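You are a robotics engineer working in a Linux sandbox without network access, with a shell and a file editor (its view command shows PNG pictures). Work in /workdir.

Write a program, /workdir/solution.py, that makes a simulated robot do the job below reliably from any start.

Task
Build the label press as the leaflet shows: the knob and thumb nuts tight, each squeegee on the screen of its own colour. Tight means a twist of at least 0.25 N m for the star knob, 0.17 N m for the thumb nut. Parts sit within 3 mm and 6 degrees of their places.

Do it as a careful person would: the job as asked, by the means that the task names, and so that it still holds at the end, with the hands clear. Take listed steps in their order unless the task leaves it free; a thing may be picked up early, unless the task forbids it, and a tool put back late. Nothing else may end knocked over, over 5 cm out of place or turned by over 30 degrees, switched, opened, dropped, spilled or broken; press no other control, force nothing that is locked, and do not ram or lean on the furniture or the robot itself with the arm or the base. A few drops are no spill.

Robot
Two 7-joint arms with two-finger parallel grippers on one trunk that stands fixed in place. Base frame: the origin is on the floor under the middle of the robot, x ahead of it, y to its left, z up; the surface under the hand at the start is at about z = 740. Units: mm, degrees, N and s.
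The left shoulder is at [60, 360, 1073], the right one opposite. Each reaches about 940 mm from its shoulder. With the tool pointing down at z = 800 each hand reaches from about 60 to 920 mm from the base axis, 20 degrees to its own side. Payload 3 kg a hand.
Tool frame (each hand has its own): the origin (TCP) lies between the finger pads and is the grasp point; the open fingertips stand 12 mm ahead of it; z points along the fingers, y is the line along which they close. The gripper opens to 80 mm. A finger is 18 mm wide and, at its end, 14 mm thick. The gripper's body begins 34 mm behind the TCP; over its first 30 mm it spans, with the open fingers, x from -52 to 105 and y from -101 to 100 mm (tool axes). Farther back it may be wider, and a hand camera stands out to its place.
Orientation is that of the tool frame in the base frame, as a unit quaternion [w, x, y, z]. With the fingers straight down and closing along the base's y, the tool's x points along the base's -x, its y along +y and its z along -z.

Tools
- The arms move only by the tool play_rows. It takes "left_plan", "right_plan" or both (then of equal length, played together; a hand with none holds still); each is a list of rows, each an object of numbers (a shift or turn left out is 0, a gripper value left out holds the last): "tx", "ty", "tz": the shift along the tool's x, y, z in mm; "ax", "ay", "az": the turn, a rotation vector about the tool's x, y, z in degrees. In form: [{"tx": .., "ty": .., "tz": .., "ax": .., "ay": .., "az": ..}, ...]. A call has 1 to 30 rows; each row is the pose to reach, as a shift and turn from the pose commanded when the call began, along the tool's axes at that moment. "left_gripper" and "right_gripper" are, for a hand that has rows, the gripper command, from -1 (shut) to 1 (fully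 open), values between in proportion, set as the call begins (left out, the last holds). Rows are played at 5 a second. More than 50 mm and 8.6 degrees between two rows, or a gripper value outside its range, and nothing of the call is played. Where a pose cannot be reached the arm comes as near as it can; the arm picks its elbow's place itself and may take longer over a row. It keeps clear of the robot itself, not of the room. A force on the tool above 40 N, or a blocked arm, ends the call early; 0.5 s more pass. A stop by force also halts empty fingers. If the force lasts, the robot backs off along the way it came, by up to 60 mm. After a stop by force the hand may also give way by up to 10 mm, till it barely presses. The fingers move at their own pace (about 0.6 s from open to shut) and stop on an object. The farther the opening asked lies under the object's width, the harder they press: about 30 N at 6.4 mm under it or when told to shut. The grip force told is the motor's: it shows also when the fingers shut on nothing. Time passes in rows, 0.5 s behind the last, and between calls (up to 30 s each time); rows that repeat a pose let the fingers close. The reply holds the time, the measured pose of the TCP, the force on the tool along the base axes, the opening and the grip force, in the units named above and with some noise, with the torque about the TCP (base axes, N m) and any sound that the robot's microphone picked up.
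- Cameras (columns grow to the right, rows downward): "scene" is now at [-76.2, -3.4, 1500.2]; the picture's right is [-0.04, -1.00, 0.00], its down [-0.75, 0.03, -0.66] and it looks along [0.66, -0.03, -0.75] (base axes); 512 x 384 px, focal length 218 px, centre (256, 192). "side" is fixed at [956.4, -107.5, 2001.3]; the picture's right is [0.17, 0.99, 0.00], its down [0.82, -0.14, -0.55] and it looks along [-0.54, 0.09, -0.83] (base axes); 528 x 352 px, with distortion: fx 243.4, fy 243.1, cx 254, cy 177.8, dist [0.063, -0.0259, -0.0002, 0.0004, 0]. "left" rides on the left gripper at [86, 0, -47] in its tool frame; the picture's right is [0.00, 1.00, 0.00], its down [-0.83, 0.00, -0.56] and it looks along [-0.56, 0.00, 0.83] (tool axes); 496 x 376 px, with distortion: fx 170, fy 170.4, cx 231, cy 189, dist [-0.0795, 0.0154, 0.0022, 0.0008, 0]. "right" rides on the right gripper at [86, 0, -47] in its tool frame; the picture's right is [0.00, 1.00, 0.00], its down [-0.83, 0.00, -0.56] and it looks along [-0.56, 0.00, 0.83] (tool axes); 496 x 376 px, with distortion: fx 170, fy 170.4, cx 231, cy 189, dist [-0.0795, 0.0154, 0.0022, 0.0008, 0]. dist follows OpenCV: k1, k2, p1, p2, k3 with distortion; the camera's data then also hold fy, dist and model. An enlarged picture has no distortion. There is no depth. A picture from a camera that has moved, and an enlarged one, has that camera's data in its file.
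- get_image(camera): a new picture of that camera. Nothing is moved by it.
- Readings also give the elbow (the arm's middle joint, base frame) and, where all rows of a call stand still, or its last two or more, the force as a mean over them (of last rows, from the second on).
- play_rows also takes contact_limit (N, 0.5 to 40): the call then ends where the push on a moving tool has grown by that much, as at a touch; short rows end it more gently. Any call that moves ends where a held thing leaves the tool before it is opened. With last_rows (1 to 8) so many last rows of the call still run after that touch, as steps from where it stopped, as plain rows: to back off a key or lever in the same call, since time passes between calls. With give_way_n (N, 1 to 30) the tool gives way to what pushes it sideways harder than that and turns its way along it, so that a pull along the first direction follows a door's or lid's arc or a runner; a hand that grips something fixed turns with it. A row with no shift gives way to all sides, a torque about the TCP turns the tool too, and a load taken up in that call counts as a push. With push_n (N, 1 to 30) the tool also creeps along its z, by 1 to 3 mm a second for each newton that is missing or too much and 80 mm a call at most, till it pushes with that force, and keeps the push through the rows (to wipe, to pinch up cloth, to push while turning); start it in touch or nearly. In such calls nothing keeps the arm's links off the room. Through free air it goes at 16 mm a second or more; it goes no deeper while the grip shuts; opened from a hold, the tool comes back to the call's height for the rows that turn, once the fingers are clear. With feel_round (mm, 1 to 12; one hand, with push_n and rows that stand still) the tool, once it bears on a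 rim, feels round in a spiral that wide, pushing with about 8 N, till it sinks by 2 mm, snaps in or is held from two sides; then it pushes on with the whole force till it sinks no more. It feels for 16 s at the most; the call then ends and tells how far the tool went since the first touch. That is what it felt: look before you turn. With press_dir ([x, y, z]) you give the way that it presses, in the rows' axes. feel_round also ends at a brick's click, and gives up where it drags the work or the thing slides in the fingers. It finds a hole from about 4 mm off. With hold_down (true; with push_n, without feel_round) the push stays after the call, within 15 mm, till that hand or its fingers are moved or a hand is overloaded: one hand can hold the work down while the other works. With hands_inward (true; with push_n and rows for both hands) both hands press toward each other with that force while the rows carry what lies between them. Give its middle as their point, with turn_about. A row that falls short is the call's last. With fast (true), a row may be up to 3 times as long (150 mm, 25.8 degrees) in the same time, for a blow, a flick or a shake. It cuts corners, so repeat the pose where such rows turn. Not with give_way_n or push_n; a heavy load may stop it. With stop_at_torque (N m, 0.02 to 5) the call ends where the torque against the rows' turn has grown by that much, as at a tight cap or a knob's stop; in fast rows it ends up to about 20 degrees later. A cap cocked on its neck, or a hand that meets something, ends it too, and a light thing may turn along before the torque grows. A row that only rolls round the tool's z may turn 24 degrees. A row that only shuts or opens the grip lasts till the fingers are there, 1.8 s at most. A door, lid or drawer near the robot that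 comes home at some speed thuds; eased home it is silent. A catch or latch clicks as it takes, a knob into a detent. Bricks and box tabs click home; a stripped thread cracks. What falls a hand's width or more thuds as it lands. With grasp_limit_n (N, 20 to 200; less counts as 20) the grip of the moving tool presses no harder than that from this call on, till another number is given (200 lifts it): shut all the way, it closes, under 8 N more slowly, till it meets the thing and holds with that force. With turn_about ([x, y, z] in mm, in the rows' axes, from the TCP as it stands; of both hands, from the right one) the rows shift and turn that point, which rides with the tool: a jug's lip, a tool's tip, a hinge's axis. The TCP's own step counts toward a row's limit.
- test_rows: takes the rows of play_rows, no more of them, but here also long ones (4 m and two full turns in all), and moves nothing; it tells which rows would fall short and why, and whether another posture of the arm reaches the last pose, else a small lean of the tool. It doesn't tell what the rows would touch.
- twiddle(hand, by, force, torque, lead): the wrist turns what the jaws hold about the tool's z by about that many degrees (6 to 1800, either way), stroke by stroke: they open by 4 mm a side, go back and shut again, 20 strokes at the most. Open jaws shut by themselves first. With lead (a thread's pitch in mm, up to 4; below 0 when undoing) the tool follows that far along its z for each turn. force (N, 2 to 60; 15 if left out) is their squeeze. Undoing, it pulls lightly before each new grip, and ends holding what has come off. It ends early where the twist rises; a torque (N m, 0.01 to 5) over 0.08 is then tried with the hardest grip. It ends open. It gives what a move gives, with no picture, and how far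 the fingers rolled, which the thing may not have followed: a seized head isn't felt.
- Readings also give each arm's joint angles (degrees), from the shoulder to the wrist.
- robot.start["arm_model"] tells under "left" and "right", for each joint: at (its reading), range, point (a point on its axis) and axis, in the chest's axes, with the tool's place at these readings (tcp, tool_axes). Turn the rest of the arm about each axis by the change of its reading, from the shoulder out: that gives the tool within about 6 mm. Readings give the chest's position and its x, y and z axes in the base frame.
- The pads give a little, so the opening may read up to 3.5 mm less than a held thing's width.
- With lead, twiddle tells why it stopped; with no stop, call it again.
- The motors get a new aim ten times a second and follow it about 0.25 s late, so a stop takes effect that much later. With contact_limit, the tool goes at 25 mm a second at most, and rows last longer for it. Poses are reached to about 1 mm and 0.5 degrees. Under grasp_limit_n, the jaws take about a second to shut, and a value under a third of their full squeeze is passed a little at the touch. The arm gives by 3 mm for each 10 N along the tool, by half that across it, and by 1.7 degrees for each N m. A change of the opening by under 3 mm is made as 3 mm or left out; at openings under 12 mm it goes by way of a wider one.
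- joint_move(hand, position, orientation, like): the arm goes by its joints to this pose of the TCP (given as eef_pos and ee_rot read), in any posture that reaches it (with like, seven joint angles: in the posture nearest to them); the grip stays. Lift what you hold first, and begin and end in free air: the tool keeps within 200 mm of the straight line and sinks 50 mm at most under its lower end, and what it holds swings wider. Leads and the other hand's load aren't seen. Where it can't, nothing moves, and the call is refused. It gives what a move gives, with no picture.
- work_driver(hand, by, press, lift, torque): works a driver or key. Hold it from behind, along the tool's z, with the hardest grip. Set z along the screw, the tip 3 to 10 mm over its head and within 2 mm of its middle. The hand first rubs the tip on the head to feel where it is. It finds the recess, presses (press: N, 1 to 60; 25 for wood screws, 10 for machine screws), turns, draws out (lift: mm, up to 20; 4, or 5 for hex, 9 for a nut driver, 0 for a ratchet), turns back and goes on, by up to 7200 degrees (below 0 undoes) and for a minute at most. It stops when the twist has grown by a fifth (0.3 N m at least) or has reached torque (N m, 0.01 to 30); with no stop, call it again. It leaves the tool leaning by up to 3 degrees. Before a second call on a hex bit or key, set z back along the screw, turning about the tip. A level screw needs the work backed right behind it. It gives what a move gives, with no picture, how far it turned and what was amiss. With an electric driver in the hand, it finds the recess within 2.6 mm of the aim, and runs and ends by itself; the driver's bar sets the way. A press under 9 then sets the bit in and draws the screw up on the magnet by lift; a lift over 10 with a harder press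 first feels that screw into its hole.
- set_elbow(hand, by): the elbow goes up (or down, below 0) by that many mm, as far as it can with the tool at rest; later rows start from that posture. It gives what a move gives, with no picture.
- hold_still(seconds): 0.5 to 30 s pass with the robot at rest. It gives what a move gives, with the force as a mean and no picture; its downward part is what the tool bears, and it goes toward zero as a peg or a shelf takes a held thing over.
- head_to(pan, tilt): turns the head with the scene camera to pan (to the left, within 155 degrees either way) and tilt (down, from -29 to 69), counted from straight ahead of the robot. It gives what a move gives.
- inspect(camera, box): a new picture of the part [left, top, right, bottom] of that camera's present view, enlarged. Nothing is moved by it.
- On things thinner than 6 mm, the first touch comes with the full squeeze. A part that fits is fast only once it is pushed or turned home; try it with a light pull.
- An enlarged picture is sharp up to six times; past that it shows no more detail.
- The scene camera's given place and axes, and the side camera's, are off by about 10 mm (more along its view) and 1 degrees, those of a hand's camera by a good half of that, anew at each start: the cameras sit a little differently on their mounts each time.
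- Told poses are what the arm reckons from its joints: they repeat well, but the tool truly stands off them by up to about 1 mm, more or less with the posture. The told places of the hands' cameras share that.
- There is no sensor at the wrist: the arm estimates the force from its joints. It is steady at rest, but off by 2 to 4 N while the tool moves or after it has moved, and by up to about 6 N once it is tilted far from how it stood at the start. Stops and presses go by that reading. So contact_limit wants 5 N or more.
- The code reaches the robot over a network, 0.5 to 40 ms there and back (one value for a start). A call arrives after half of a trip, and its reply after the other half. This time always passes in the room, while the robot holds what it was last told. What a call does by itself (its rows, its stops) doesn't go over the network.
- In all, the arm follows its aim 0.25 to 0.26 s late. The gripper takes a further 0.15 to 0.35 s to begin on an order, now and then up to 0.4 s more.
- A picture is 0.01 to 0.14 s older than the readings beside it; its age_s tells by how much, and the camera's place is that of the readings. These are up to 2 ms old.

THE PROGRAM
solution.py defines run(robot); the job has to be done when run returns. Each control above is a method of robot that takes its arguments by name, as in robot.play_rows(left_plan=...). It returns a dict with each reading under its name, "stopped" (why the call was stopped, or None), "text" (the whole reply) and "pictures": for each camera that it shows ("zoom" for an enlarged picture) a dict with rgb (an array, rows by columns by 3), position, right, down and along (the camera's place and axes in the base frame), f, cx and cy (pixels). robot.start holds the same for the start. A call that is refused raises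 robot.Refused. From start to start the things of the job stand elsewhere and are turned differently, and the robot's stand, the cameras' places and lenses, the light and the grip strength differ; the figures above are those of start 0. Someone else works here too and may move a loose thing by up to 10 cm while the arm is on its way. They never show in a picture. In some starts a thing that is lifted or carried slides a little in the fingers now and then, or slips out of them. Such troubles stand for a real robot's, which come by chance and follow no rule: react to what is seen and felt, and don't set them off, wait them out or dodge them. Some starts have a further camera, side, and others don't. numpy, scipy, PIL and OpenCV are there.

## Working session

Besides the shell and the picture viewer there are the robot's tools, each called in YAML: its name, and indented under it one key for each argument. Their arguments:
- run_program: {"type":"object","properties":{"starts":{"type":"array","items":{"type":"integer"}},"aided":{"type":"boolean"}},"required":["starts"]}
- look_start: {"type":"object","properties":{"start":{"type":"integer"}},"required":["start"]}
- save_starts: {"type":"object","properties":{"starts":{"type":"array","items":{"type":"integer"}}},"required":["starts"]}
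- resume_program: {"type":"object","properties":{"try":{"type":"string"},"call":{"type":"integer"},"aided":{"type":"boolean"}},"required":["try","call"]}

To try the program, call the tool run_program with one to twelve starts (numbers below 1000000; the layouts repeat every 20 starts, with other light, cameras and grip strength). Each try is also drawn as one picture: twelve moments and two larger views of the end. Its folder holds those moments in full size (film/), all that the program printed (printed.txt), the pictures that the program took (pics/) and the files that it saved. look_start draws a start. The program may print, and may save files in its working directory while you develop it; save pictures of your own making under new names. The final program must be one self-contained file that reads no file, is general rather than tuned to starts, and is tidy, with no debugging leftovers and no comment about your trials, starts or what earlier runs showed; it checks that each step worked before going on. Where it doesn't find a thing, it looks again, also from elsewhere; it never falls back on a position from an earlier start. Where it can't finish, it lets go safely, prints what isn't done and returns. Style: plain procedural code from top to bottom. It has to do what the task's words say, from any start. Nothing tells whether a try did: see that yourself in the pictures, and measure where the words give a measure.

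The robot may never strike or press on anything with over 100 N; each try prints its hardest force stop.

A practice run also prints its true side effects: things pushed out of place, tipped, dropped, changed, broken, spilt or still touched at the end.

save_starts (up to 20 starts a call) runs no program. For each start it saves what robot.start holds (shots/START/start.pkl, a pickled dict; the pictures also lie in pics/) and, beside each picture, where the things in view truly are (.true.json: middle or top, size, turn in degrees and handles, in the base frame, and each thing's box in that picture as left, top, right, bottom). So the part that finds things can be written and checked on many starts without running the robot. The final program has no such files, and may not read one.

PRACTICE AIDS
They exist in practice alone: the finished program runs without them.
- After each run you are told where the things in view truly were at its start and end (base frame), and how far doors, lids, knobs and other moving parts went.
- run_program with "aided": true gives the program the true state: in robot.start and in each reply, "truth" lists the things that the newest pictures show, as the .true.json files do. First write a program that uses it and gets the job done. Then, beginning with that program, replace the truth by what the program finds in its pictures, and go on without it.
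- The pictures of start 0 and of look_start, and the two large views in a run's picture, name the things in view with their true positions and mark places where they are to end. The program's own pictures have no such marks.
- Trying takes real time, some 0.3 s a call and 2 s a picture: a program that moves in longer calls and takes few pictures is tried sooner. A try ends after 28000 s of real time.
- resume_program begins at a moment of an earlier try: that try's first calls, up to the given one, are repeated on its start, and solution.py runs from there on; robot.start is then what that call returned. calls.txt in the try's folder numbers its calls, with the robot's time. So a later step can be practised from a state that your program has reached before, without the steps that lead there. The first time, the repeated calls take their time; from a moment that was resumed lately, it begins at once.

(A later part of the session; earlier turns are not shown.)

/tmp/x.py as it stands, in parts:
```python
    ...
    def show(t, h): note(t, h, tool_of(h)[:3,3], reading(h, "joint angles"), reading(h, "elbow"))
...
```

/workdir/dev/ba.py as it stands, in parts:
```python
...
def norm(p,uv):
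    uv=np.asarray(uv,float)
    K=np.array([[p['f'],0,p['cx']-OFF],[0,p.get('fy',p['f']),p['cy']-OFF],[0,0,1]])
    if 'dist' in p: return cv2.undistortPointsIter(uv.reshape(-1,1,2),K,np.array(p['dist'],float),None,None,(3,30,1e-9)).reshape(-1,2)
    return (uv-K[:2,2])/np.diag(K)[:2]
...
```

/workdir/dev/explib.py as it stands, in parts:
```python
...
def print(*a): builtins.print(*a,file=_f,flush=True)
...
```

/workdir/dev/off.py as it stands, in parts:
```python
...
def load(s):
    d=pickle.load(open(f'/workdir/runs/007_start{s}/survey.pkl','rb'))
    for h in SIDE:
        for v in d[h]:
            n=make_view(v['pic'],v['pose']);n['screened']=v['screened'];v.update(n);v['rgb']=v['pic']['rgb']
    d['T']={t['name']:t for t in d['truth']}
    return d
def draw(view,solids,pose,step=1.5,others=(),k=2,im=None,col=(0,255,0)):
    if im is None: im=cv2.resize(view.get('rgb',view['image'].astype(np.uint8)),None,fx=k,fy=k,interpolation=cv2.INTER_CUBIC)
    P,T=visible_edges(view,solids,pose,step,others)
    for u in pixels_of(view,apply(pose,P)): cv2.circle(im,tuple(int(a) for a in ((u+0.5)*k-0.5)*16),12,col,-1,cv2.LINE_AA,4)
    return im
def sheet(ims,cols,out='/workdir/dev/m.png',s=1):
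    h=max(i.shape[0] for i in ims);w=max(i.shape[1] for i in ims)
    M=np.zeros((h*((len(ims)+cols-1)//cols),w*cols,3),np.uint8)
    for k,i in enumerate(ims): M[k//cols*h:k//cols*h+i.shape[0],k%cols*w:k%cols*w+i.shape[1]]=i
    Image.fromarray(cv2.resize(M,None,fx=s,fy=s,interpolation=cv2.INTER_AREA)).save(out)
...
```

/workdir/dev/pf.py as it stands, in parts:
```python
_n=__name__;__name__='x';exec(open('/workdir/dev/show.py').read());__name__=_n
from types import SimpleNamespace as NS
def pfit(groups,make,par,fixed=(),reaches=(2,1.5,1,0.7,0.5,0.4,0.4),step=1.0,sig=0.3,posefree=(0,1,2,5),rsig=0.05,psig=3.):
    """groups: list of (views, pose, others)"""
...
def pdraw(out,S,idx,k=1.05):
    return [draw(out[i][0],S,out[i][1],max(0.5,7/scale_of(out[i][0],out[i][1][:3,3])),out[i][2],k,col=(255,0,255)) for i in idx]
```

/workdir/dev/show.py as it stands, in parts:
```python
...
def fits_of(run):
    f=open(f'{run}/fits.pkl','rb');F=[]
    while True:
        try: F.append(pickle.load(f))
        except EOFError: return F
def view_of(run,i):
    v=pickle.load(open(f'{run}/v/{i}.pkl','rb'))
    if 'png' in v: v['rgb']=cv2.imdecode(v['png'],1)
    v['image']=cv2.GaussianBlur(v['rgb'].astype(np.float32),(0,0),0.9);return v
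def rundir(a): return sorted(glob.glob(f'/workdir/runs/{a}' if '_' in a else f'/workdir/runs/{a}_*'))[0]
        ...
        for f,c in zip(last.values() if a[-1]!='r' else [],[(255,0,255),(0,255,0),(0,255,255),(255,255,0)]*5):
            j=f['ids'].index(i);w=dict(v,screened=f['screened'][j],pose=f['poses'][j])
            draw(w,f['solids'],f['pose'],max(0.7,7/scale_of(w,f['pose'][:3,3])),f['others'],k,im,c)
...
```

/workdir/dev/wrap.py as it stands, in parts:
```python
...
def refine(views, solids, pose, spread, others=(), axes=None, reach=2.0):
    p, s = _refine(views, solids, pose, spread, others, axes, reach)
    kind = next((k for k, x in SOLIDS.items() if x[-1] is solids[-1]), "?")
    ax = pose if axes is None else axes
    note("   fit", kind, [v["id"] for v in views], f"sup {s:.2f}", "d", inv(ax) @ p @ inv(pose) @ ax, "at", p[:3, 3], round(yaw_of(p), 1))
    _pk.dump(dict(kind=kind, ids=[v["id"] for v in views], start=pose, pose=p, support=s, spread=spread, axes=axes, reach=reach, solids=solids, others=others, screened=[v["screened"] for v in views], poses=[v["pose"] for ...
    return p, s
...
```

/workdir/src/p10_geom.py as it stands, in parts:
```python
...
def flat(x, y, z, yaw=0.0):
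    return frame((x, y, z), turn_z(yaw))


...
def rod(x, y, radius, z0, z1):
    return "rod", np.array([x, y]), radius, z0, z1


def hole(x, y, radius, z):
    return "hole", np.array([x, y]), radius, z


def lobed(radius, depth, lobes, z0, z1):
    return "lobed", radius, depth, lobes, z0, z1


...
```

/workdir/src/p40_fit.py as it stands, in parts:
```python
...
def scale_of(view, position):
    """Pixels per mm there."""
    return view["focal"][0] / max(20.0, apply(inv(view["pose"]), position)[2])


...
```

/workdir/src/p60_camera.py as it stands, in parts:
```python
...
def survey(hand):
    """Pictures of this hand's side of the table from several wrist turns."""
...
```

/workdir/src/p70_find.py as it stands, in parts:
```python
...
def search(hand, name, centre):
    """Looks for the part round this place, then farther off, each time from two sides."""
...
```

View /workdir/dev/m.png

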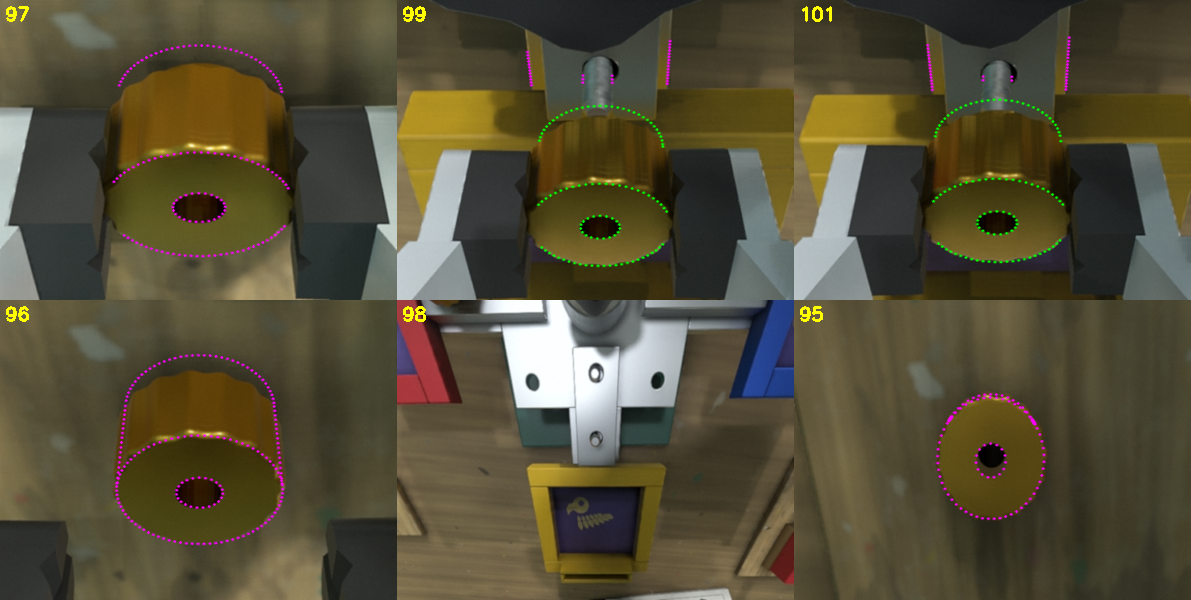

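```bash
cd /workdir/dev; grep -E "fit (knob|squeegee)" ../runs/018_start1/log.txt | head -12 | cut -c1-60; grep -E "fit nut" ../runs/018_start1/log.txt | head -7 | cut -c1-60; python3 - <<'E'
exec(open('pf.py').read())
run=rundir('018_start1');F=fits_of(run)
ids=sorted({i for f in F if f['kind']=='nut' and len(f['ids'])<3 for i in f['ids']})[:4]
kn=sorted({i for f in F if f['kind']=='knob' and len(f['ids'])<3 for i in f['ids']})[:5]
print(ids,kn)
ims=[cv2.resize(view_of(run,i)['rgb'],None,fx=1.0,fy=1.0) for i in ids[:3]+kn[:3]+[ids[3]]+kn[3:5]]
sheet(ims,3)
E
```

```text
[19|28]    fit knob [1, 2, 3, 4, 5, 6] sup 0.80 d <-0.60 0.4
[38|64]    fit squeegee [7, 8, 9, 10, 11, 12] sup 0.94 d <0.
[38|64]    fit squeegee [7, 8, 9, 10, 11, 12] sup 0.96 d <0.
[38|64]    fit squeegee [7, 8, 9, 10, 11, 12] sup 0.98 d <0.
[38|64]    fit squeegee [7, 8, 9, 10, 11, 12] sup 0.99 d <-0
[302|439]    fit knob [59] sup 0.93 d <0.08 -0.29 0.52 | 0.0
[306|442]    fit knob [60] sup 0.81 d <0.62 0.83 -0.37 | -0.
[306|442]    fit knob [59, 60] sup 0.78 d <-0.57 -0.92 0.55 
[313|450]    fit knob [61] sup 0.78 d <-0.36 -0.48 -0.02 | -
[313|450]    fit knob [61] sup 0.85 d <0.12 0.03 -0.08 | 0.0
[322|460]    fit knob [63] sup 0.78 d <1.30 -0.13 -0.51 | -0
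[336|654]    fit knob [64] sup 0.34 d <-0.60 0.35 0.10 | 0.6
[19|28]    fit nut [1, 2, 3, 4, 5, 6] sup 0.82 d <-0.49 -0.4
[19|28]    fit nut [1, 2, 3, 4, 5, 6] sup 0.86 d <0.46 0.27 
[19|28]    fit nut [1, 2, 3, 4, 5, 6] sup 0.84 d <-0.08 0.68
[19|28]    fit nut [1, 2, 3, 4, 5, 6] sup 0.75 d <0.20 0.38 
[19|28]    fit nut [1, 2, 3, 4, 5, 6] sup 0.86 d <0.46 0.27 
[19|28]    fit nut [1, 2, 3, 4, 5, 6] sup 0.84 d <-0.08 0.68
[19|28]    fit nut [1, 2, 3, 4, 5, 6] sup 0.75 d <0.20 0.38 
[89, 90, 91, 93] [59, 60, 61, 63, 64]
```

View /workdir/dev/m.png

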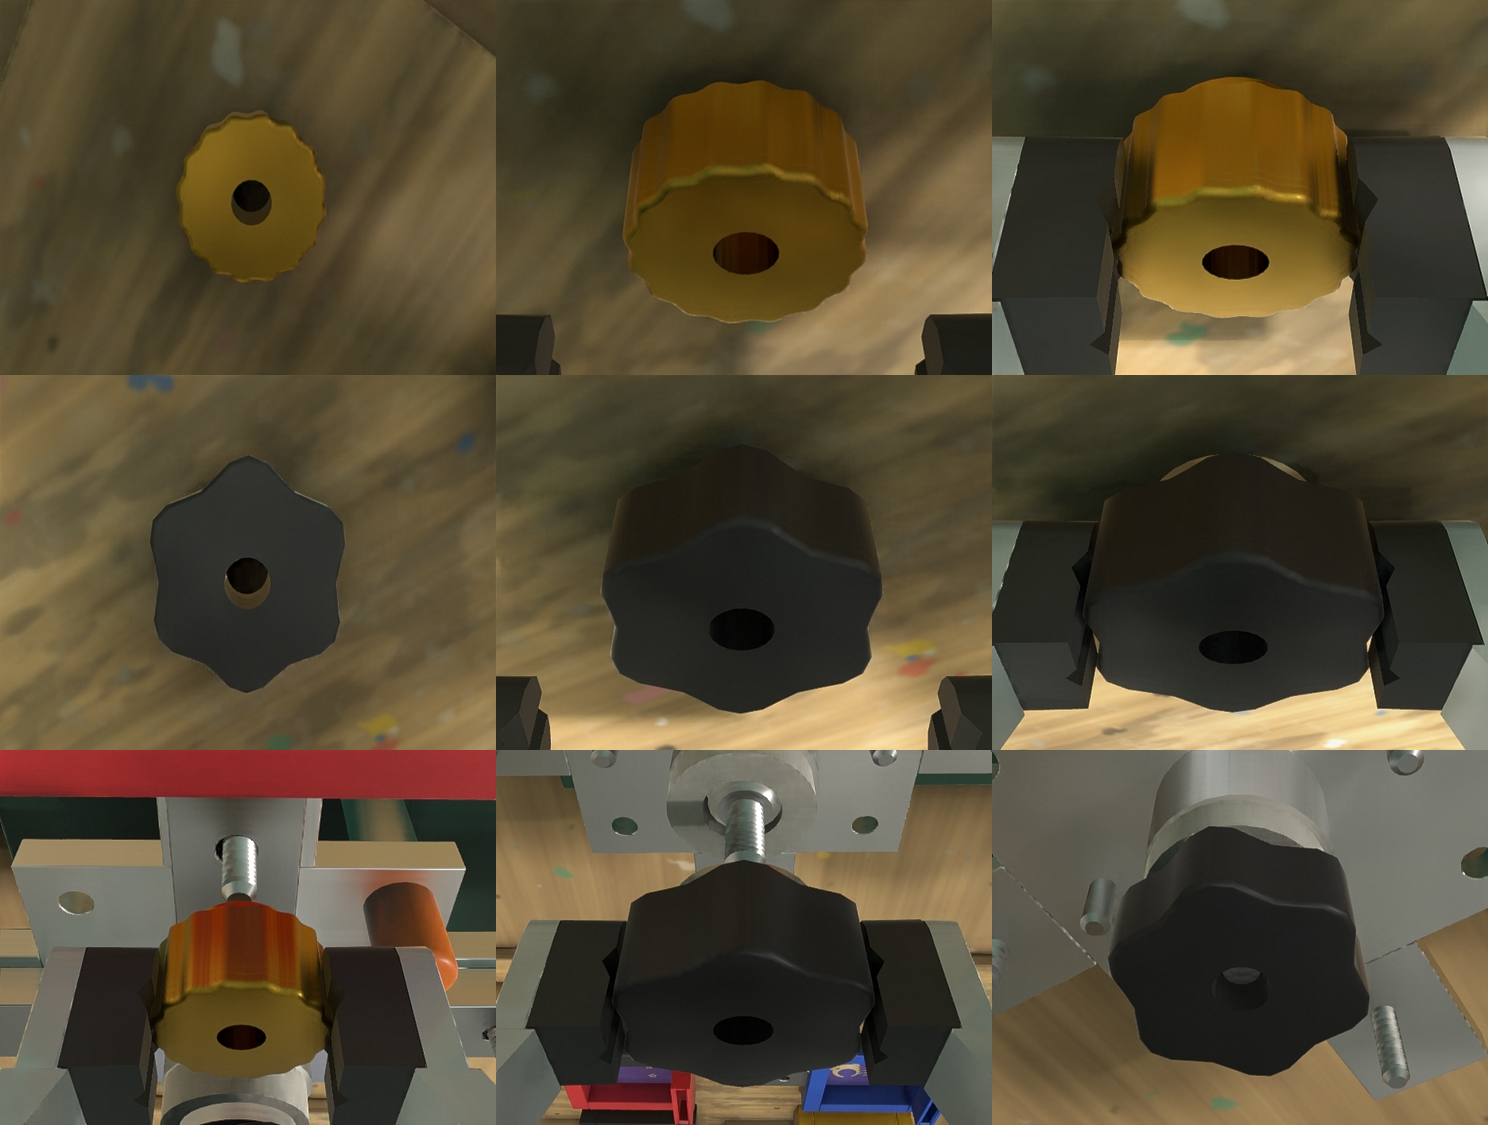

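```bash
cd /workdir/dev; cat > g5.py <<'E'
exec(open('pf.py').read())
def groups(kind,runs,mk,par,yaws):
    G=[]
    for r in runs:
        run=rundir(r);F=fits_of(run)
        c=[f for f in F if f['kind']==kind and len(f['ids'])==2 and f['pose'][2,3]<760][:2]
        for f in c:
            ids=f['ids']+[f['ids'][1]+1]
            vs=[view_of(run,i) for i in ids]
            P=f['pose'].copy();P[2,3]=749
            best=max((refine(vs[:2],mk(par),P@flat(0,0,0,y),(1,1,0.3,.01,.01,4),reach=1.5) for y in yaws),key=lambda x:x[1])
            G.append((vs,best[0],[]))
    return G
R=['018_start1','018_start3','018_start9','018_start11','018_start17','018_start18']
mk=lambda p:[rod(0,0,p['rc'],p['zb'],p['z0']),lobed(p['R'],p['d'],16,p['z0'],p['z1']),hole(0,0,p['rh'],p['zh'])]
par=dict(rc=9.,zb=0.,z0=4.,R=12.2,d=0.7,z1=15.8,rh=3.3,zh=16.)
G=groups('nut',R,mk,par,(0,6,11,17))
par,out=pfit(G,mk,par,fixed=('zb',),reaches=(1.5,1,0.7,0.5,0.4,0.3),step=0.5,posefree=(0,1,5))
ims=pdraw(out,mk(par),[0,1,2],1.0)
mk=lambda p:[rod(0,0,p['rc'],p['zb'],p['z0']),lobed(p['R'],p['d'],6,p['z0'],p['z1']),hole(0,0,p['rh'],p['zh'])]
par=dict(rc=14.,zb=0.,z0=4.,R=19.5,d=2.9,z1=19.7,rh=4.3,zh=20.)
G=groups('knob',R+['018_start14','018_start15','018_start19'],mk,par,(0,))
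par,out=pfit(G,mk,par,fixed=('zb',),reaches=(2,1.5,1,0.7,0.5,0.4),step=0.6,posefree=(0,1,5))
sheet(ims+pdraw(out,mk(par),[0,1,2],1.0),3)
E
python3 g5.py | grep -v pose
```

```text
rc=8.27(0.14) z0=3.35(0.12) R=12.05(0.02) d=0.53(0.03) z1=15.87(0.10) rh=3.32(0.02) zh=16.01(0.10)
  viewdev [0.15 0.22 0.13 0.   0.   0.  ] mad 0.086
rc=12.57(0.12) z0=5.83(0.12) R=19.69(0.03) d=2.90(0.03) z1=19.42(0.10) rh=4.30(0.02) zh=19.93(0.10)
  viewdev [0.17 0.23 0.18 0.   0.01 0.  ] mad 0.077
```

View /workdir/dev/m.png

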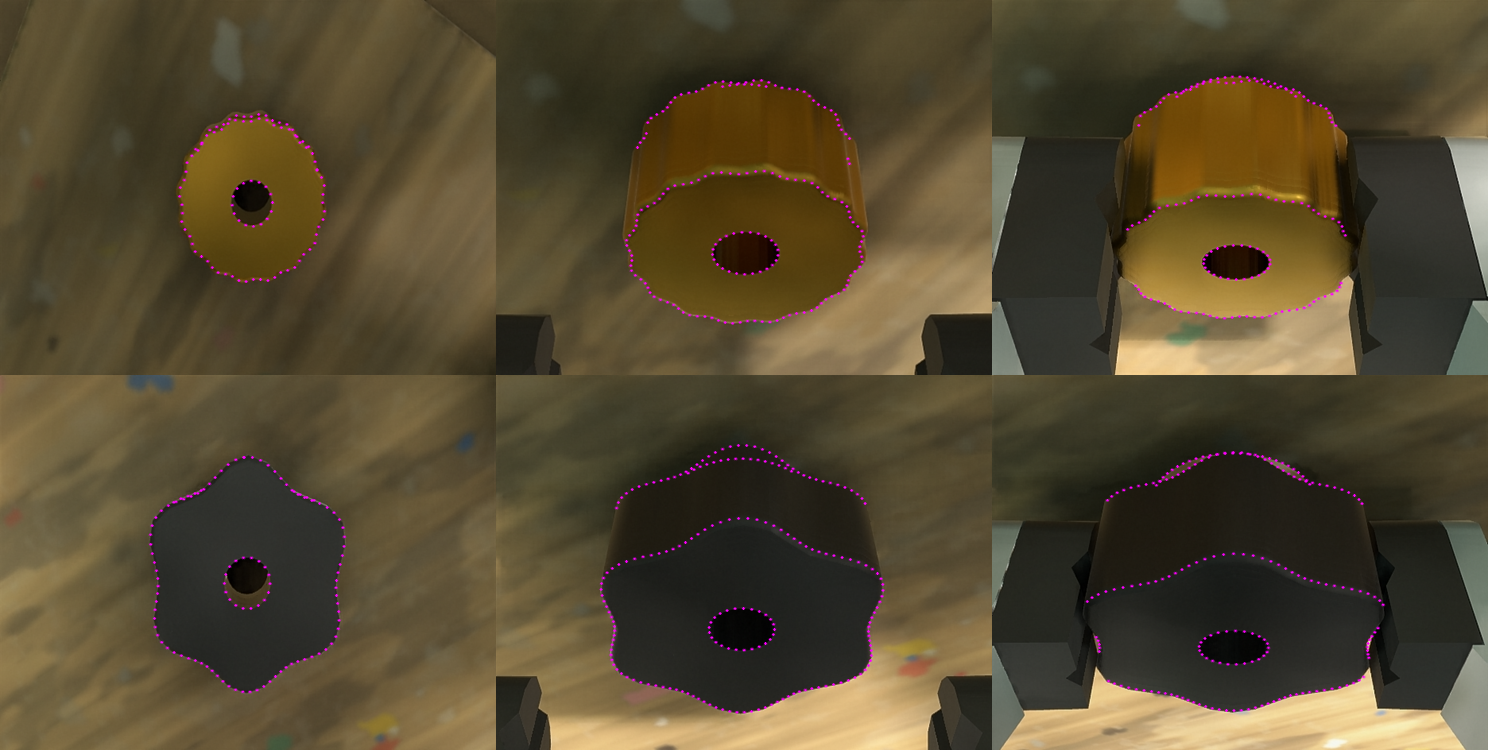

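```bash
cd /workdir; python3 - <<'E'
import re,glob
for d in sorted(glob.glob('runs/018_*')):
    L=open(d+'/log.txt').read().splitlines()
    for i,l in enumerate(L):
        m=re.search(r'\] insert (.*screen|hub|ring|collar|platen) (True|False) \[(.*)\] \[(.*)\]',l)
        if m and (float(m[3].split()[2])>1.4 and m[2]=='True' or 'start1/' in d+'/' and 'screen' in l):
            tr=[x for x in L[i-9:i] if ' true ' in x][-1];sl=[x for x in L[i-5:i] if ' slide ' in x][-1]
            print(d[9:],m[1],m[2],m[3],'|',re.sub(r'.*true (\d+).*tilt',r'v\1 tilt',tr)[:-5],'|',sl[sl.index('<'):])
E
```

```text
start1 red screen True  0.1  -0.85  5.16 | v69 tilt 7 in tool [-30.55   0.25   6.08] | <-0.63 0.04 0.00 | 0.06 0.09 -0.09> 0.57
start1 yellow screen False  0.6  -0.25 -0.03 | v75 tilt 0 in tool [-30.8   -0.04  -0.26] | <-0.08 -0.09 0.22 | -0.02 -0.12 -0.19> 0.67
start1 black screen True -0.14 -0.59 11.59 | v81 tilt 3 in tool [-30.62   0.05   2.98] | <-0.01 0.10 1.79 | 0.11 -0.21 0.05> 0.34
start1 blue screen True  0.34 -0.05  0.06 | v87 tilt 0 in tool [-29.61   0.5   -0.64] | <-0.30 -0.02 0.20 | -0.11 -0.04 -0.11> 0.72
start11 platen True -0.1   0.3   6.14 | v23 tilt 0 in tool [-0.43  0.05 26.5 ] | <0.09 0.12 0.55 | -0.14 0.56 -0.28> 0.59
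start11 black screen True  0.35 -0.24 11.78 | v77 tilt 0 in tool [-30.01   0.4    1.56] | <-0.43 -0.02 0.34 | -0.05 -0.10 -0.06> 0.74
start12 hub True  0.29 -0.12  3.42 | v41 tilt 0 in tool [ 0.24  0.54 16.6 ] | <1.44 -0.46 -0.43 | -0.19 -1.77 -0.16> 0.48
start14 ring True -0.25  0.53 51.82 | v43 tilt 0 in tool [-0.16  0.05 12.8 ] | <4.40 0.19 -1.40 | -0.03 -4.71 -0.04> 0.65
start17 hub True  0.48 -0.11  3.98 | v45 tilt 0 in tool [ 0.41  0.23 16.3 ] | <1.56 0.69 -0.02 | 0.30 -2.93 -0.47> 0.53
start17 red screen True 0.14 0.05 3.92 | v69 tilt 5 in tool [-31.34  -0.61   3.69] | <-0.16 0.24 -0.55 | 0.15 0.12 0.19> 0.38
start17 yellow screen True  0.06 -0.39  3.56 | v75 tilt 4 in tool [-29.37  -1.54   4.24] | <-0.25 0.22 -0.63 | -0.11 0.26 0.24> 0.40
start17 blue screen True -0.06  0.27 11.57 | v87 tilt 4 in tool [-29.17   0.75   4.08] | <-0.05 0.09 -0.20 | 0.02 0.04 0.10> 0.36
start18 red screen True  0.41 -1.    3.84 | v69 tilt 5 in tool [-30.94  -0.39   4.03] | <-0.48 0.09 -1.18 | -0.02 0.24 -0.08> 0.35
start18 yellow screen True 0.8  0.13 2.67 | v80 tilt 4 in tool [-29.33  -0.93   4.26] | <-0.10 -0.02 -0.80 | -0.13 0.32 0.27> 0.46
start19 black screen True  0.07 -0.2  11.91 | v81 tilt 0 in tool [-28.61   0.53  -0.  ] | <-0.34 -0.03 0.31 | 0.02 -0.15 -0.02> 0.70
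start19 blue screen True -0.47  0.02 11.62 | v87 tilt 1 in tool [-28.78   0.33  -0.69] | <0.24 -0.09 -0.01 | -0.14 -0.13 -0.02> 0.80
start6 black screen True  0.32 -0.54  3.34 | v85 tilt 4 in tool [-29.14   0.27   4.08] | <-0.47 -0.18 -0.17 | 0.00 0.51 -0.23> 0.31
start9 collar True 0.1  0.65 6.43 | v53 tilt 0 in tool [ 1.36 -0.11 10.1 ] | <0.14 0.03 -0.05 | 0.03 0.21 -0.00> 0.98
start9 blue screen True -0.01  0.05  1.47 | v83 tilt 2 in tool [-30.09  -0.27   2.74] | <0.05 -0.06 0.67 | 0.08 0.45 -0.02> 0.38
```

```bash
cd /workdir/dev; cat > multi.py <<'E'
# usage: multi.py scale cols run:id[r] ...
_n=__name__;__name__='x';exec(open('/workdir/dev/show.py').read());__name__=_n
k=float(sys.argv[1]);cols=int(sys.argv[2]);ims=[]
for a in sys.argv[3:]:
    r,a=a.split(':');run=rundir(r);F=fits_of(run);i=int(a.rstrip('r'));v=view_of(run,i)
    im=cv2.resize(v['rgb'],None,fx=k,fy=k,interpolation=cv2.INTER_AREA if k<1 else cv2.INTER_CUBIC)
    last={f['kind']:f for f in F if i in f['ids']}
    for f,c in zip(last.values() if a[-1]!='r' else [],[(255,0,255),(0,255,0),(0,255,255),(255,255,0)]*5):
        j=f['ids'].index(i);w=dict(v,screened=f['screened'][j],pose=f['poses'][j])
        draw(w,f['solids'],f['pose'],max(0.7,7/scale_of(w,f['pose'][:3,3])),f['others'],k,im,c)
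    cv2.putText(im,r.split('start')[-1]+':'+str(i),(5,20),0,0.6,(255,255,0),2);ims.append(im)
sheet(ims,cols)
E
python3 multi.py 1.0 3 018_start12:39 018_start12:41 018_start14:41 018_start14:43 018_start1:67 018_start1:69 018_start19:81 018_start19:87 018_start11:23
```

```text
(no output)
```

View /workdir/dev/m.png

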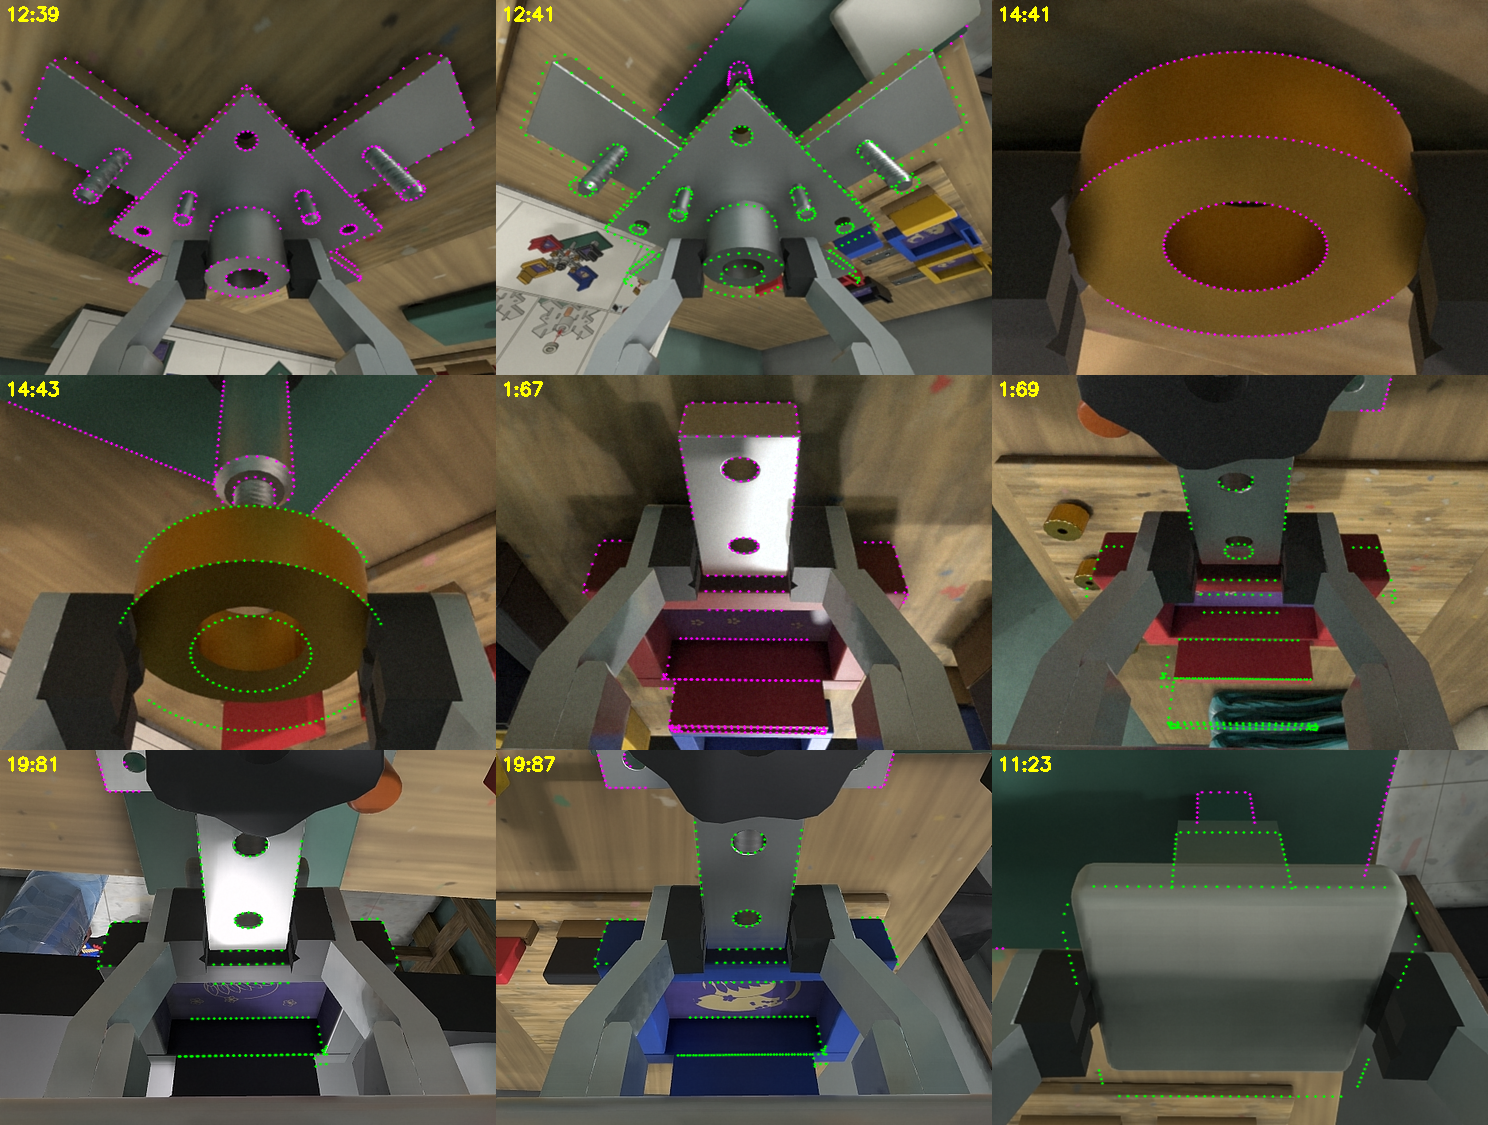

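```bash
cd /workdir; awk '/== state yellow nut/,/insert yellow nut/' runs/018_start14/log.txt | grep -v -E "posture|fit " | cut -c1-200; echo; awk '/== state spacer/,/GAVE/' runs/018_start4/log.txt | grep -v -E "posture|fit " | cut -c1-200 | head -9; echo;  awk '/== state black screen/,/GAVE/' runs/018_start12/log.txt | grep -v -E "posture|fit " | cut -c1-200 | head -7; echo; sed -n '118,127p' runs/018_start4/calls.txt | cut -c1-200
python3 - <<'E'
import re,glob,numpy as np
for d in sorted(glob.glob('runs/018_*')):
    L=[l for l in open(d+'/log.txt') if ' true ' in l or '== state' in l or 'insert' in l]
    out=[];prev=None;name=None;seq=[]
    for l in L:
        if '== state' in l: name=l.split('state ')[1].strip();seq=[];continue
        if 'insert' in l:
            if len(seq)>=3:
                a,b,c=seq[-3:]
                if a[2]==0 and (abs(c[0][2]-a[0][2])>1.5 or c[1]-a[1]>1): out.append(f"{name}: dz {b[0][2]-a[0][2]:.0f},{c[0][2]-a[0][2]:.0f} dx {c[0][0]-a[0][0]:.0f} tilt {b[1]},{c[1]}")
            continue
        m=re.search(r'tilt (\d+) in tool \[(.*)\]',l);seq.append((np.array(m[2].split(),float),int(m[1]),'held' in l))
    print(d[9:],' ; '.join(out))
E
grep -h "finger_force\|grip" runs/018_start1/calls.txt | head -2 | cut -c1-200
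```

```text
[528|915] == state yellow nut
[544|934]   stopped play_rows stopped in row 4 (right hand): the held thing left the tool; the commanded pose is now the measured one
[544|934] TROUBLE yellow nut the yellow nut did not come up <483.60 -417.60 798.00 | -46.69 173.48 0.36> 0.00
[571|967]   stopped play_rows stopped in row 8 (right hand): the held thing left the tool; the commanded pose is now the measured one
[571|967]   SOUND ['heard: thud']
[571|967] TROUBLE yellow nut the right hand was stopped on its way: stopped in row 8 (right hand): the held thing left the tool; the commanded pose is now the measured one <588.00 -198.70 901.00 | 41.
[605|1006] slide yellow nut <-3.20 -0.06 1.92 | 0.04 -2.21 0.03> 0.68
[610|1012]   stopped play_rows stopped in row 10 (right hand): the force on the tool changed by as much as was asked; the commanded pose now 
[611|1013] insert yellow nut True [-0.57 -0.09  9.  ] [0.3 0.8 1.9]

[106|200] == state spacer
[110|206]    true 25 spacer tube [ 626. -455.  764.] -94.00 tilt 0 in tool [ 63.27  -2.98 134.74] 
[114|209]    true 26 spacer tube [ 626. -455.  764.] -94.00 tilt 0 in tool [ 0.05  1.42 36.9 ] 
[121|218]    true 27 spacer tube [ 626. -455.  764.] -94.00 tilt 0 in tool [ 0.24  0.37 15.2 ] 
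[123|220]   stopped play_rows stopped in row 4 (right hand): the held thing left the tool; the commanded pose is now the measured one
[127|226]    true 28 spacer tube [ 626. -455.  764.] -84.00 tilt 0 in tool [ 393.1  -288.16  135.5 ] held
[127|226] TROUBLE spacer the spacer slipped <626.10 32.40 899.50 | 81.36 -160.56 -0.00> 0.00
[132|233]    true 29 spacer tube [ 626. -455.  764.] -84.00 tilt 0 in tool [  11.62 -489.15  228.3 ] 
[135|237]    true 30 spacer tube [ 626. -455.  764.] -84.00 tilt 0 in tool [ 465.84 -170.52  224.99] 

[390|715] == state black screen
[395|723]    true 73 black label screen [707. 426. 762.] -89.00 tilt 0 in tool [ 39.2    0.81 138.58] 
[399|726]    true 74 black label screen [707. 426. 762.] -89.00 tilt 0 in tool [-29.87   0.97  35.08] 
[406|735]    true 75 black label screen [707. 427. 762.] -88.00 tilt 0 in tool [-29.62   0.33   0.28] 
[408|738]   stopped play_rows stopped in row 3 (left hand): the held thing left the tool; the commanded pose is now the measured one
[412|744]    true 76 black label screen [709. 428. 762.] -88.00 tilt 0 in tool [ 249.02 -444.31  140.29] held
[412|744] TROUBLE black screen the black screen slipped <461.20 -17.30 901.30 | 180.00 0.36 0.36> 0.00

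118 214.8 s hold_still
119 216.6 s play_rows
120 217.6 s hold_still
121 217.6 s inspect
122 219.1 s play_rows
123 220.4 s play_rows
124 221.3 s play_rows
125 224.6 s play_rows
126 225.7 s hold_still
127 225.7 s inspect
start1 red screen: dz 7,7 dx 0 tilt 7,7 ; black screen: dz 3,4 dx -1 tilt 3,3 ; blue squeegee: dz 9,9 dx 1 tilt 0,0
start11 platen: dz 0,6 dx -0 tilt 0,0
start12 hub: dz -0,3 dx 0 tilt 0,0
start14 ring: dz -0,3 dx -1 tilt 1,0
start15 black squeegee: dz 5,5 dx -0 tilt 1,0
start17 hub: dz 4,4 dx 1 tilt 0,0 ; red screen: dz 4,4 dx -1 tilt 4,5 ; yellow screen: dz 5,4 dx 1 tilt 4,4 ; blue screen: dz 4,4 dx 1 tilt 4,4 ; yellow squeegee: dz 5,5 dx -2 tilt 1,1
start18 red screen: dz 4,4 dx -1 tilt 4,5 ; yellow screen: dz 3,3 dx 0 tilt 4,4
start19 
start3 
start4 
start6 black screen: dz 4,4 dx 0 tilt 4,4
start9 blue screen: dz 2,3 dx -0 tilt 1,2 ; red squeegee: dz 2,2 dx 0 tilt 1,0
```

```bash
cd /workdir; for k in knob nut; do cat runs/018_*/log.txt | grep -E "\] insert .*$k " | sed -E 's/.*(True|False) \[([^]]*)\].*/\2/' | awk '{print $3}' | sort -n | tr '\n' ' '; echo; done; grep -h -E "twiddle|snug" runs/018_start{1,3,6,9,11,12}/log.txt | grep -v "  stopped" | cut -c1-190; grep -h drag runs/018_*/log.txt | head -30 | cut -c1-100; for d in runs/018_*; do grep "fit base" $d/log.txt | awk '{print $(NF-4),$(NF-3),$NF}' | tr -d '[]' | awk '{k=int($1/6) "," int($2/6); if(k!=p) printf "(%.0f %.0f %.0f) ", $1,$2,$3; p=k}'; echo; done
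```

```text
7.46 7.66 7.71 7.75 7.92 7.92 8.2 8.23 8.37 8.47 8.48 15.76 15.81 
1.28 1.6 1.99 5.56 5.75 5.78 5.81 5.86 5.87 5.94 5.99 6.02 6.13 6.17 6.21 6.26 6.3 6.35 6.36 6.38 6.45 6.51 6.52 6.64 6.65 6.67 6.68 6.77 6.79 7.24 7.32 7.45 7.46 7.48 7.49 7.52 7.54 7.74 8.2 8.24 8.82 8.94 8.99 9. 9.1 9.16 9.28 9.28 9.45 9.45 9.46 9.47 9.49 9.53 9.54 9.55 9.56 9.59 9.72 9.75 9.77 9.77 9.78 9.8 9.97 10.02 10.33 10.95 11.15 
[327|533] twiddle ['fingers rolled: 1090.0', 'strokes: 7'] [588.7  -17.5    6.58] [-0.11  0.18  0.17]
[328|598] twiddle ['fingers rolled: 900.0', 'strokes: 6'] [588.8  -17.1    4.38] [-0.24  0.19  0.14]
[329|634] twiddle ['fingers rolled: 183.0', 'strokes: 4', 'stopped: the twist at the wrist rose to the torque asked for'] [589.2  -17.4    3.58] [-0.06  0.06  0.04]
[331|649] snug ['fingers rolled: 1.0', 'strokes: 2', 'stopped: the twist at the wrist rose to the torque asked for'] [589.   -17.2   -0.22] [-0.18  0.15  0.14]
[303|501] twiddle ['fingers rolled: 1030.0', 'strokes: 7'] [588.3   -5.3    5.76] [-0.13 -0.18  0.  ]
[304|566] twiddle ['fingers rolled: 900.0', 'strokes: 6'] [588.1   -5.1    2.36] [ 0.04 -0.2   0.05]
[305|603] twiddle ['fingers rolled: 234.0', 'strokes: 4', 'stopped: the twist at the wrist rose to the torque asked for'] [588.3   -5.1    1.06] [-0.12 -0.14 -0.01]
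[306|616] snug ['fingers rolled: 1.0', 'strokes: 2', 'stopped: the twist at the wrist rose to the torque asked for'] [588.4   -4.8    1.16] [-0.16 -0.32 -0.09]
[348|564] twiddle ['fingers rolled: 1030.0', 'strokes: 7'] [585.3   13.6    6.53] [-0.13  0.19 -0.07]
[349|631] twiddle ['fingers rolled: 900.0', 'strokes: 6'] [585.5   14.5    2.93] [-0.32  0.09  0.02]
[350|668] twiddle ['fingers rolled: 234.0', 'strokes: 4', 'stopped: the twist at the wrist rose to the torque asked for'] [585.5   14.7    1.63] [-0.24  0.2   0.03]
[351|681] snug ['fingers rolled: 9.0', 'strokes: 2', 'stopped: the twist at the wrist rose to the torque asked for'] [585.6   14.6    1.43] [-0.33  0.06 -0.08]
[303|498] twiddle ['fingers rolled: 1080.0', 'strokes: 7'] [589.   -20.3    5.27] [-0.17  0.06  0.03]
[304|562] twiddle ['fingers rolled: 900.0', 'strokes: 6'] [589.   -19.6    2.57] [-0.14 -0.06 -0.03]
[305|635] twiddle ['fingers rolled: 541.0', 'strokes: 8', 'stopped: the twist at the wrist rose to the torque asked for'] [588.3  -22.3    1.87] [-0.28 -0.03  0.06]
[306|650] snug ['fingers rolled: 28.0', 'strokes: 2', 'stopped: the twist at the wrist rose to the torque asked for'] [588.   -22.3    1.97] [-0.05  0.18  0.07]
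[300|502] twiddle ['fingers rolled: 1080.0', 'strokes: 7'] [585.2  -17.     8.07] [ 0.    0.23 -0.02]
[301|567] twiddle ['fingers rolled: 900.0', 'strokes: 6'] [585.2  -16.7    5.07] [ 0.15  0.02 -0.05]
[302|628] twiddle ['fingers rolled: 543.0', 'strokes: 6', 'stopped: the twist at the wrist rose to the torque asked for'] [585.2  -17.2    6.27] [ 0.06 -0.12  0.26]
[304|636] snug ['fingers rolled: 45.0', 'strokes: 1'] [582.6  -19.     1.07] [-0.03 -0.11 -0.04]
[307|505] twiddle ['fingers rolled: 1090.0', 'strokes: 7'] [584.4 -17.7   6.9] [ 0.09 -0.15  0.16]
[308|570] twiddle ['fingers rolled: 900.0', 'strokes: 6'] [584.3 -17.8   4.2] [0.11 0.   0.16]
[309|598] twiddle ['fingers rolled: 147.0', 'strokes: 3', 'stopped: the twist at the wrist rose to the torque asked for'] [584.2 -17.8   3.4] [ 0.02 -0.29 -0.08]
[311|612] snug ['fingers rolled: 1.0', 'strokes: 2', 'stopped: the twist at the wrist rose to the torque asked for'] [584.  -17.5  -0.4] [0.18 0.03 0.12]
[60|128] drag stopped in row 18 (right hand): the held thing left the tool; the commanded pose is no
[83|164] drag None [12.1  2.4 -1.7] 15.90
[60|131] drag None [ 8.7 -3.3 -5.2] 16.40
[63|131] drag None [10.7 -2.9 -4.2] 16.10
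[60|126] drag stopped in row 13 (right hand): the held thing left the tool; the commanded pose is no
[83|162] drag stopped in row 10 (right hand): the held thing left the tool; the commanded pose is no
[60|130] drag stopped in row 13 (right hand): the held thing left the tool; the commanded pose is no
[83|166] drag None [10.8  2.7 -0.6] 19.60
[59|130] drag None [ 9.8  4.9 -2.3] 16.30
[82|166] drag None [ 8.6  9.2 -0.8] 16.10
[61|130] drag None [12.  -1.7 -1. ] 16.00
[60|131] drag None [10.2  2.3 -0.3] 17.40
[83|167] drag None [ 2.6  7.1 -0.1] 17.30
[61|130] drag None [9.9 0.3 2.1] 16.90
[60|132] drag None [11.  -3.9 -1.4] 17.10
[59|129] drag None [12.5  5.1  0. ] 17.90
[82|163] drag None [11.6  9.6  0.8] 18.60
[59|125] drag None [11.1 -1.8 -0.2] 16.30
(0 675 -75) (675 -3 -75) (0 622 -81) (622 -7 -81) (0 622 -81) (0 539 91) (539 -19 -89) (0 539 -89) 
(0 647 68) (0 536 -95) (536 -13 -95) (0 536 -95) (536 -12 -95) 
(0 652 88) (0 534 89) (0 534 -91) (534 -17 -91) (0 534 -91) (534 -17 -91) (0 534 -91) 
(0 613 122) (613 17 -58) (0 614 -58) (0 588 116) (0 572 -66) (573 14 -67) (0 573 -66) 
(0 602 114) (0 573 111) (0 537 -75) (537 4 -75) (0 537 -75) 
(0 593 -91) (0 540 92) (541 -6 -88) (0 539 -88) 
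(0 600 85) (0 538 -91) (538 -19 -91) (0 538 -91) 
(0 644 106) (644 44 -74) (0 645 -74) (0 535 -84) (535 -3 -84) (0 534 -84) (535 -3 -84) (0 534 -84) 
(604 8 98) (0 604 -82) (0 538 -86) 
(0 633 -110) (0 537 -96) (537 -21 -96) (0 537 -96) 
(0 620 108) (620 47 -72) (0 620 -72) (0 536 100) 
(594 -14 78) (0 594 -102) (0 594 -102) (0 540 -92) (540 -18 -92) 
```

```bash
cd /workdir; python3 - <<'E'
import re,glob,pickle,numpy as np
for d in sorted(glob.glob('runs/018_*')):
    seen={};out=[]
    ids=sorted(int(p.split('/')[-1][:-4]) for p in glob.glob(d+'/v/*.pkl'))
    for i in ids:
        v=pickle.load(open(f'{d}/v/{i}.pkl','rb'));st=v['state']
        for t in v['truth']:
            n=t['name'];c=np.array(t['centre'])
            if 'nut' in n: continue
            if n in seen and np.linalg.norm(c-seen[n])>6 and c[2]<780+20*('pin' in n or 'base' in n) and abs(c[2]-seen[n][2])<2 and not (st['held'] and st['held'].split()[-1] in n):
                out.append(f"v{i} {n} {(c-seen[n])[:2]}")
            seen[n]=c
    print(d[9:],'; '.join(out))
    L=open(d+'/log.txt').read().splitlines()
    print('     low:',[re.sub(r' d <.*','',l.split('fit ')[1]) for l in L if ' fit ' in l and float(re.search(r'sup (\S+)',l)[1])<0.45 and l.count(',')<2 and 'knob' not in l and 'screen' not in l][:9])
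E
```

```text
start1 v17 press base [-52.  -5.]; v21 press base [-83. -10.]
     low: ['nut [102] sup 0.22', 'nut [110] sup 0.38', 'squeegee [127] sup 0.37']
start11 v17 press base [-111.   -8.]
     low: ['nut [102] sup 0.42', 'squeegee [124] sup 0.22', 'squeegee [136] sup 0.40', 'squeegee [142] sup 0.30']
start12 v17 press base [-118.   -6.]
     low: []
start14 v17 press base [-24.  -1.]; v21 press base [-16.  -1.]; v36 brass ring [44. -6.]
     low: ['ring [36] sup 0.36', 'nut [116] sup 0.34']
start15 v17 press base [-30.  -9.]; v21 press base [-36. -12.]; v24 label platen [ 9. 29.]
     low: ['platen [24] sup 0.25', 'nut [104] sup 0.39', 'nut [112] sup 0.30', 'nut [124] sup 0.42', 'squeegee [130] sup 0.21', 'squeegee [136] sup 0.32']
start17 v17 press base [-53. -29.]
     low: ['nut [104] sup 0.18', 'squeegee [122] sup 0.37', 'squeegee [128] sup 0.32']
start18 v17 press base [-62.   3.]; v20 label platen [-39.  18.]
     low: ['platen [20] sup 0.40', 'squeegee [123] sup 0.36']
start19 v17 press base [-110.  -48.]
     low: ['nut [94] sup 0.33']
start3 v17 press base [-66. -17.]
     low: ['nut [102] sup 0.34']
start4 v17 press base [-95.   8.]
     low: []
start6 v17 press base [-84. -42.]
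     low: ['nut [106] sup 0.30', 'nut [124] sup 0.40']
start9 v17 press base [-54.  -3.]
     low: ['nut [96] sup 0.29', 'nut [104] sup 0.37']
```

```bash
cd /workdir/dev; python3 - <<'E'
exec(open('pf.py').read())
ims=[]
for s in (0,2,5,7,8,10,13,16):
    d=pickle.load(open(f'/workdir/runs/007_start{s}/survey.pkl','rb'))
    L=d['leaflet']
    if s==0: print(type(L), (L.keys() if isinstance(L,dict) else len(L)))
    p=L[-1] if isinstance(L,list) else L
    p=p.get('pic',p)
    ims.append(cv2.resize(p['rgb'],(496,376)))
for r,k in(('018_start1','squeegee'),('018_start9','squeegee'),('018_start1','pin')):
    run=rundir(r);F=fits_of(run);f=[f for f in F if f['kind']==k and len(f['ids'])==2][1 if k=='squeegee' else 0]
    ims+=[view_of(run,i)['rgb'] for i in f['ids']][:1 if r=='018_start9' or k=='pin' else 2]
sheet([cv2.resize(i,None,fx=.8,fy=.8,interpolation=cv2.INTER_AREA) for i in ims],4)
E
```

```text
<class 'dict'> dict_keys(['position', 'right', 'down', 'along', 'f', 'cx', 'cy', 'age_s', 'rgb'])
```

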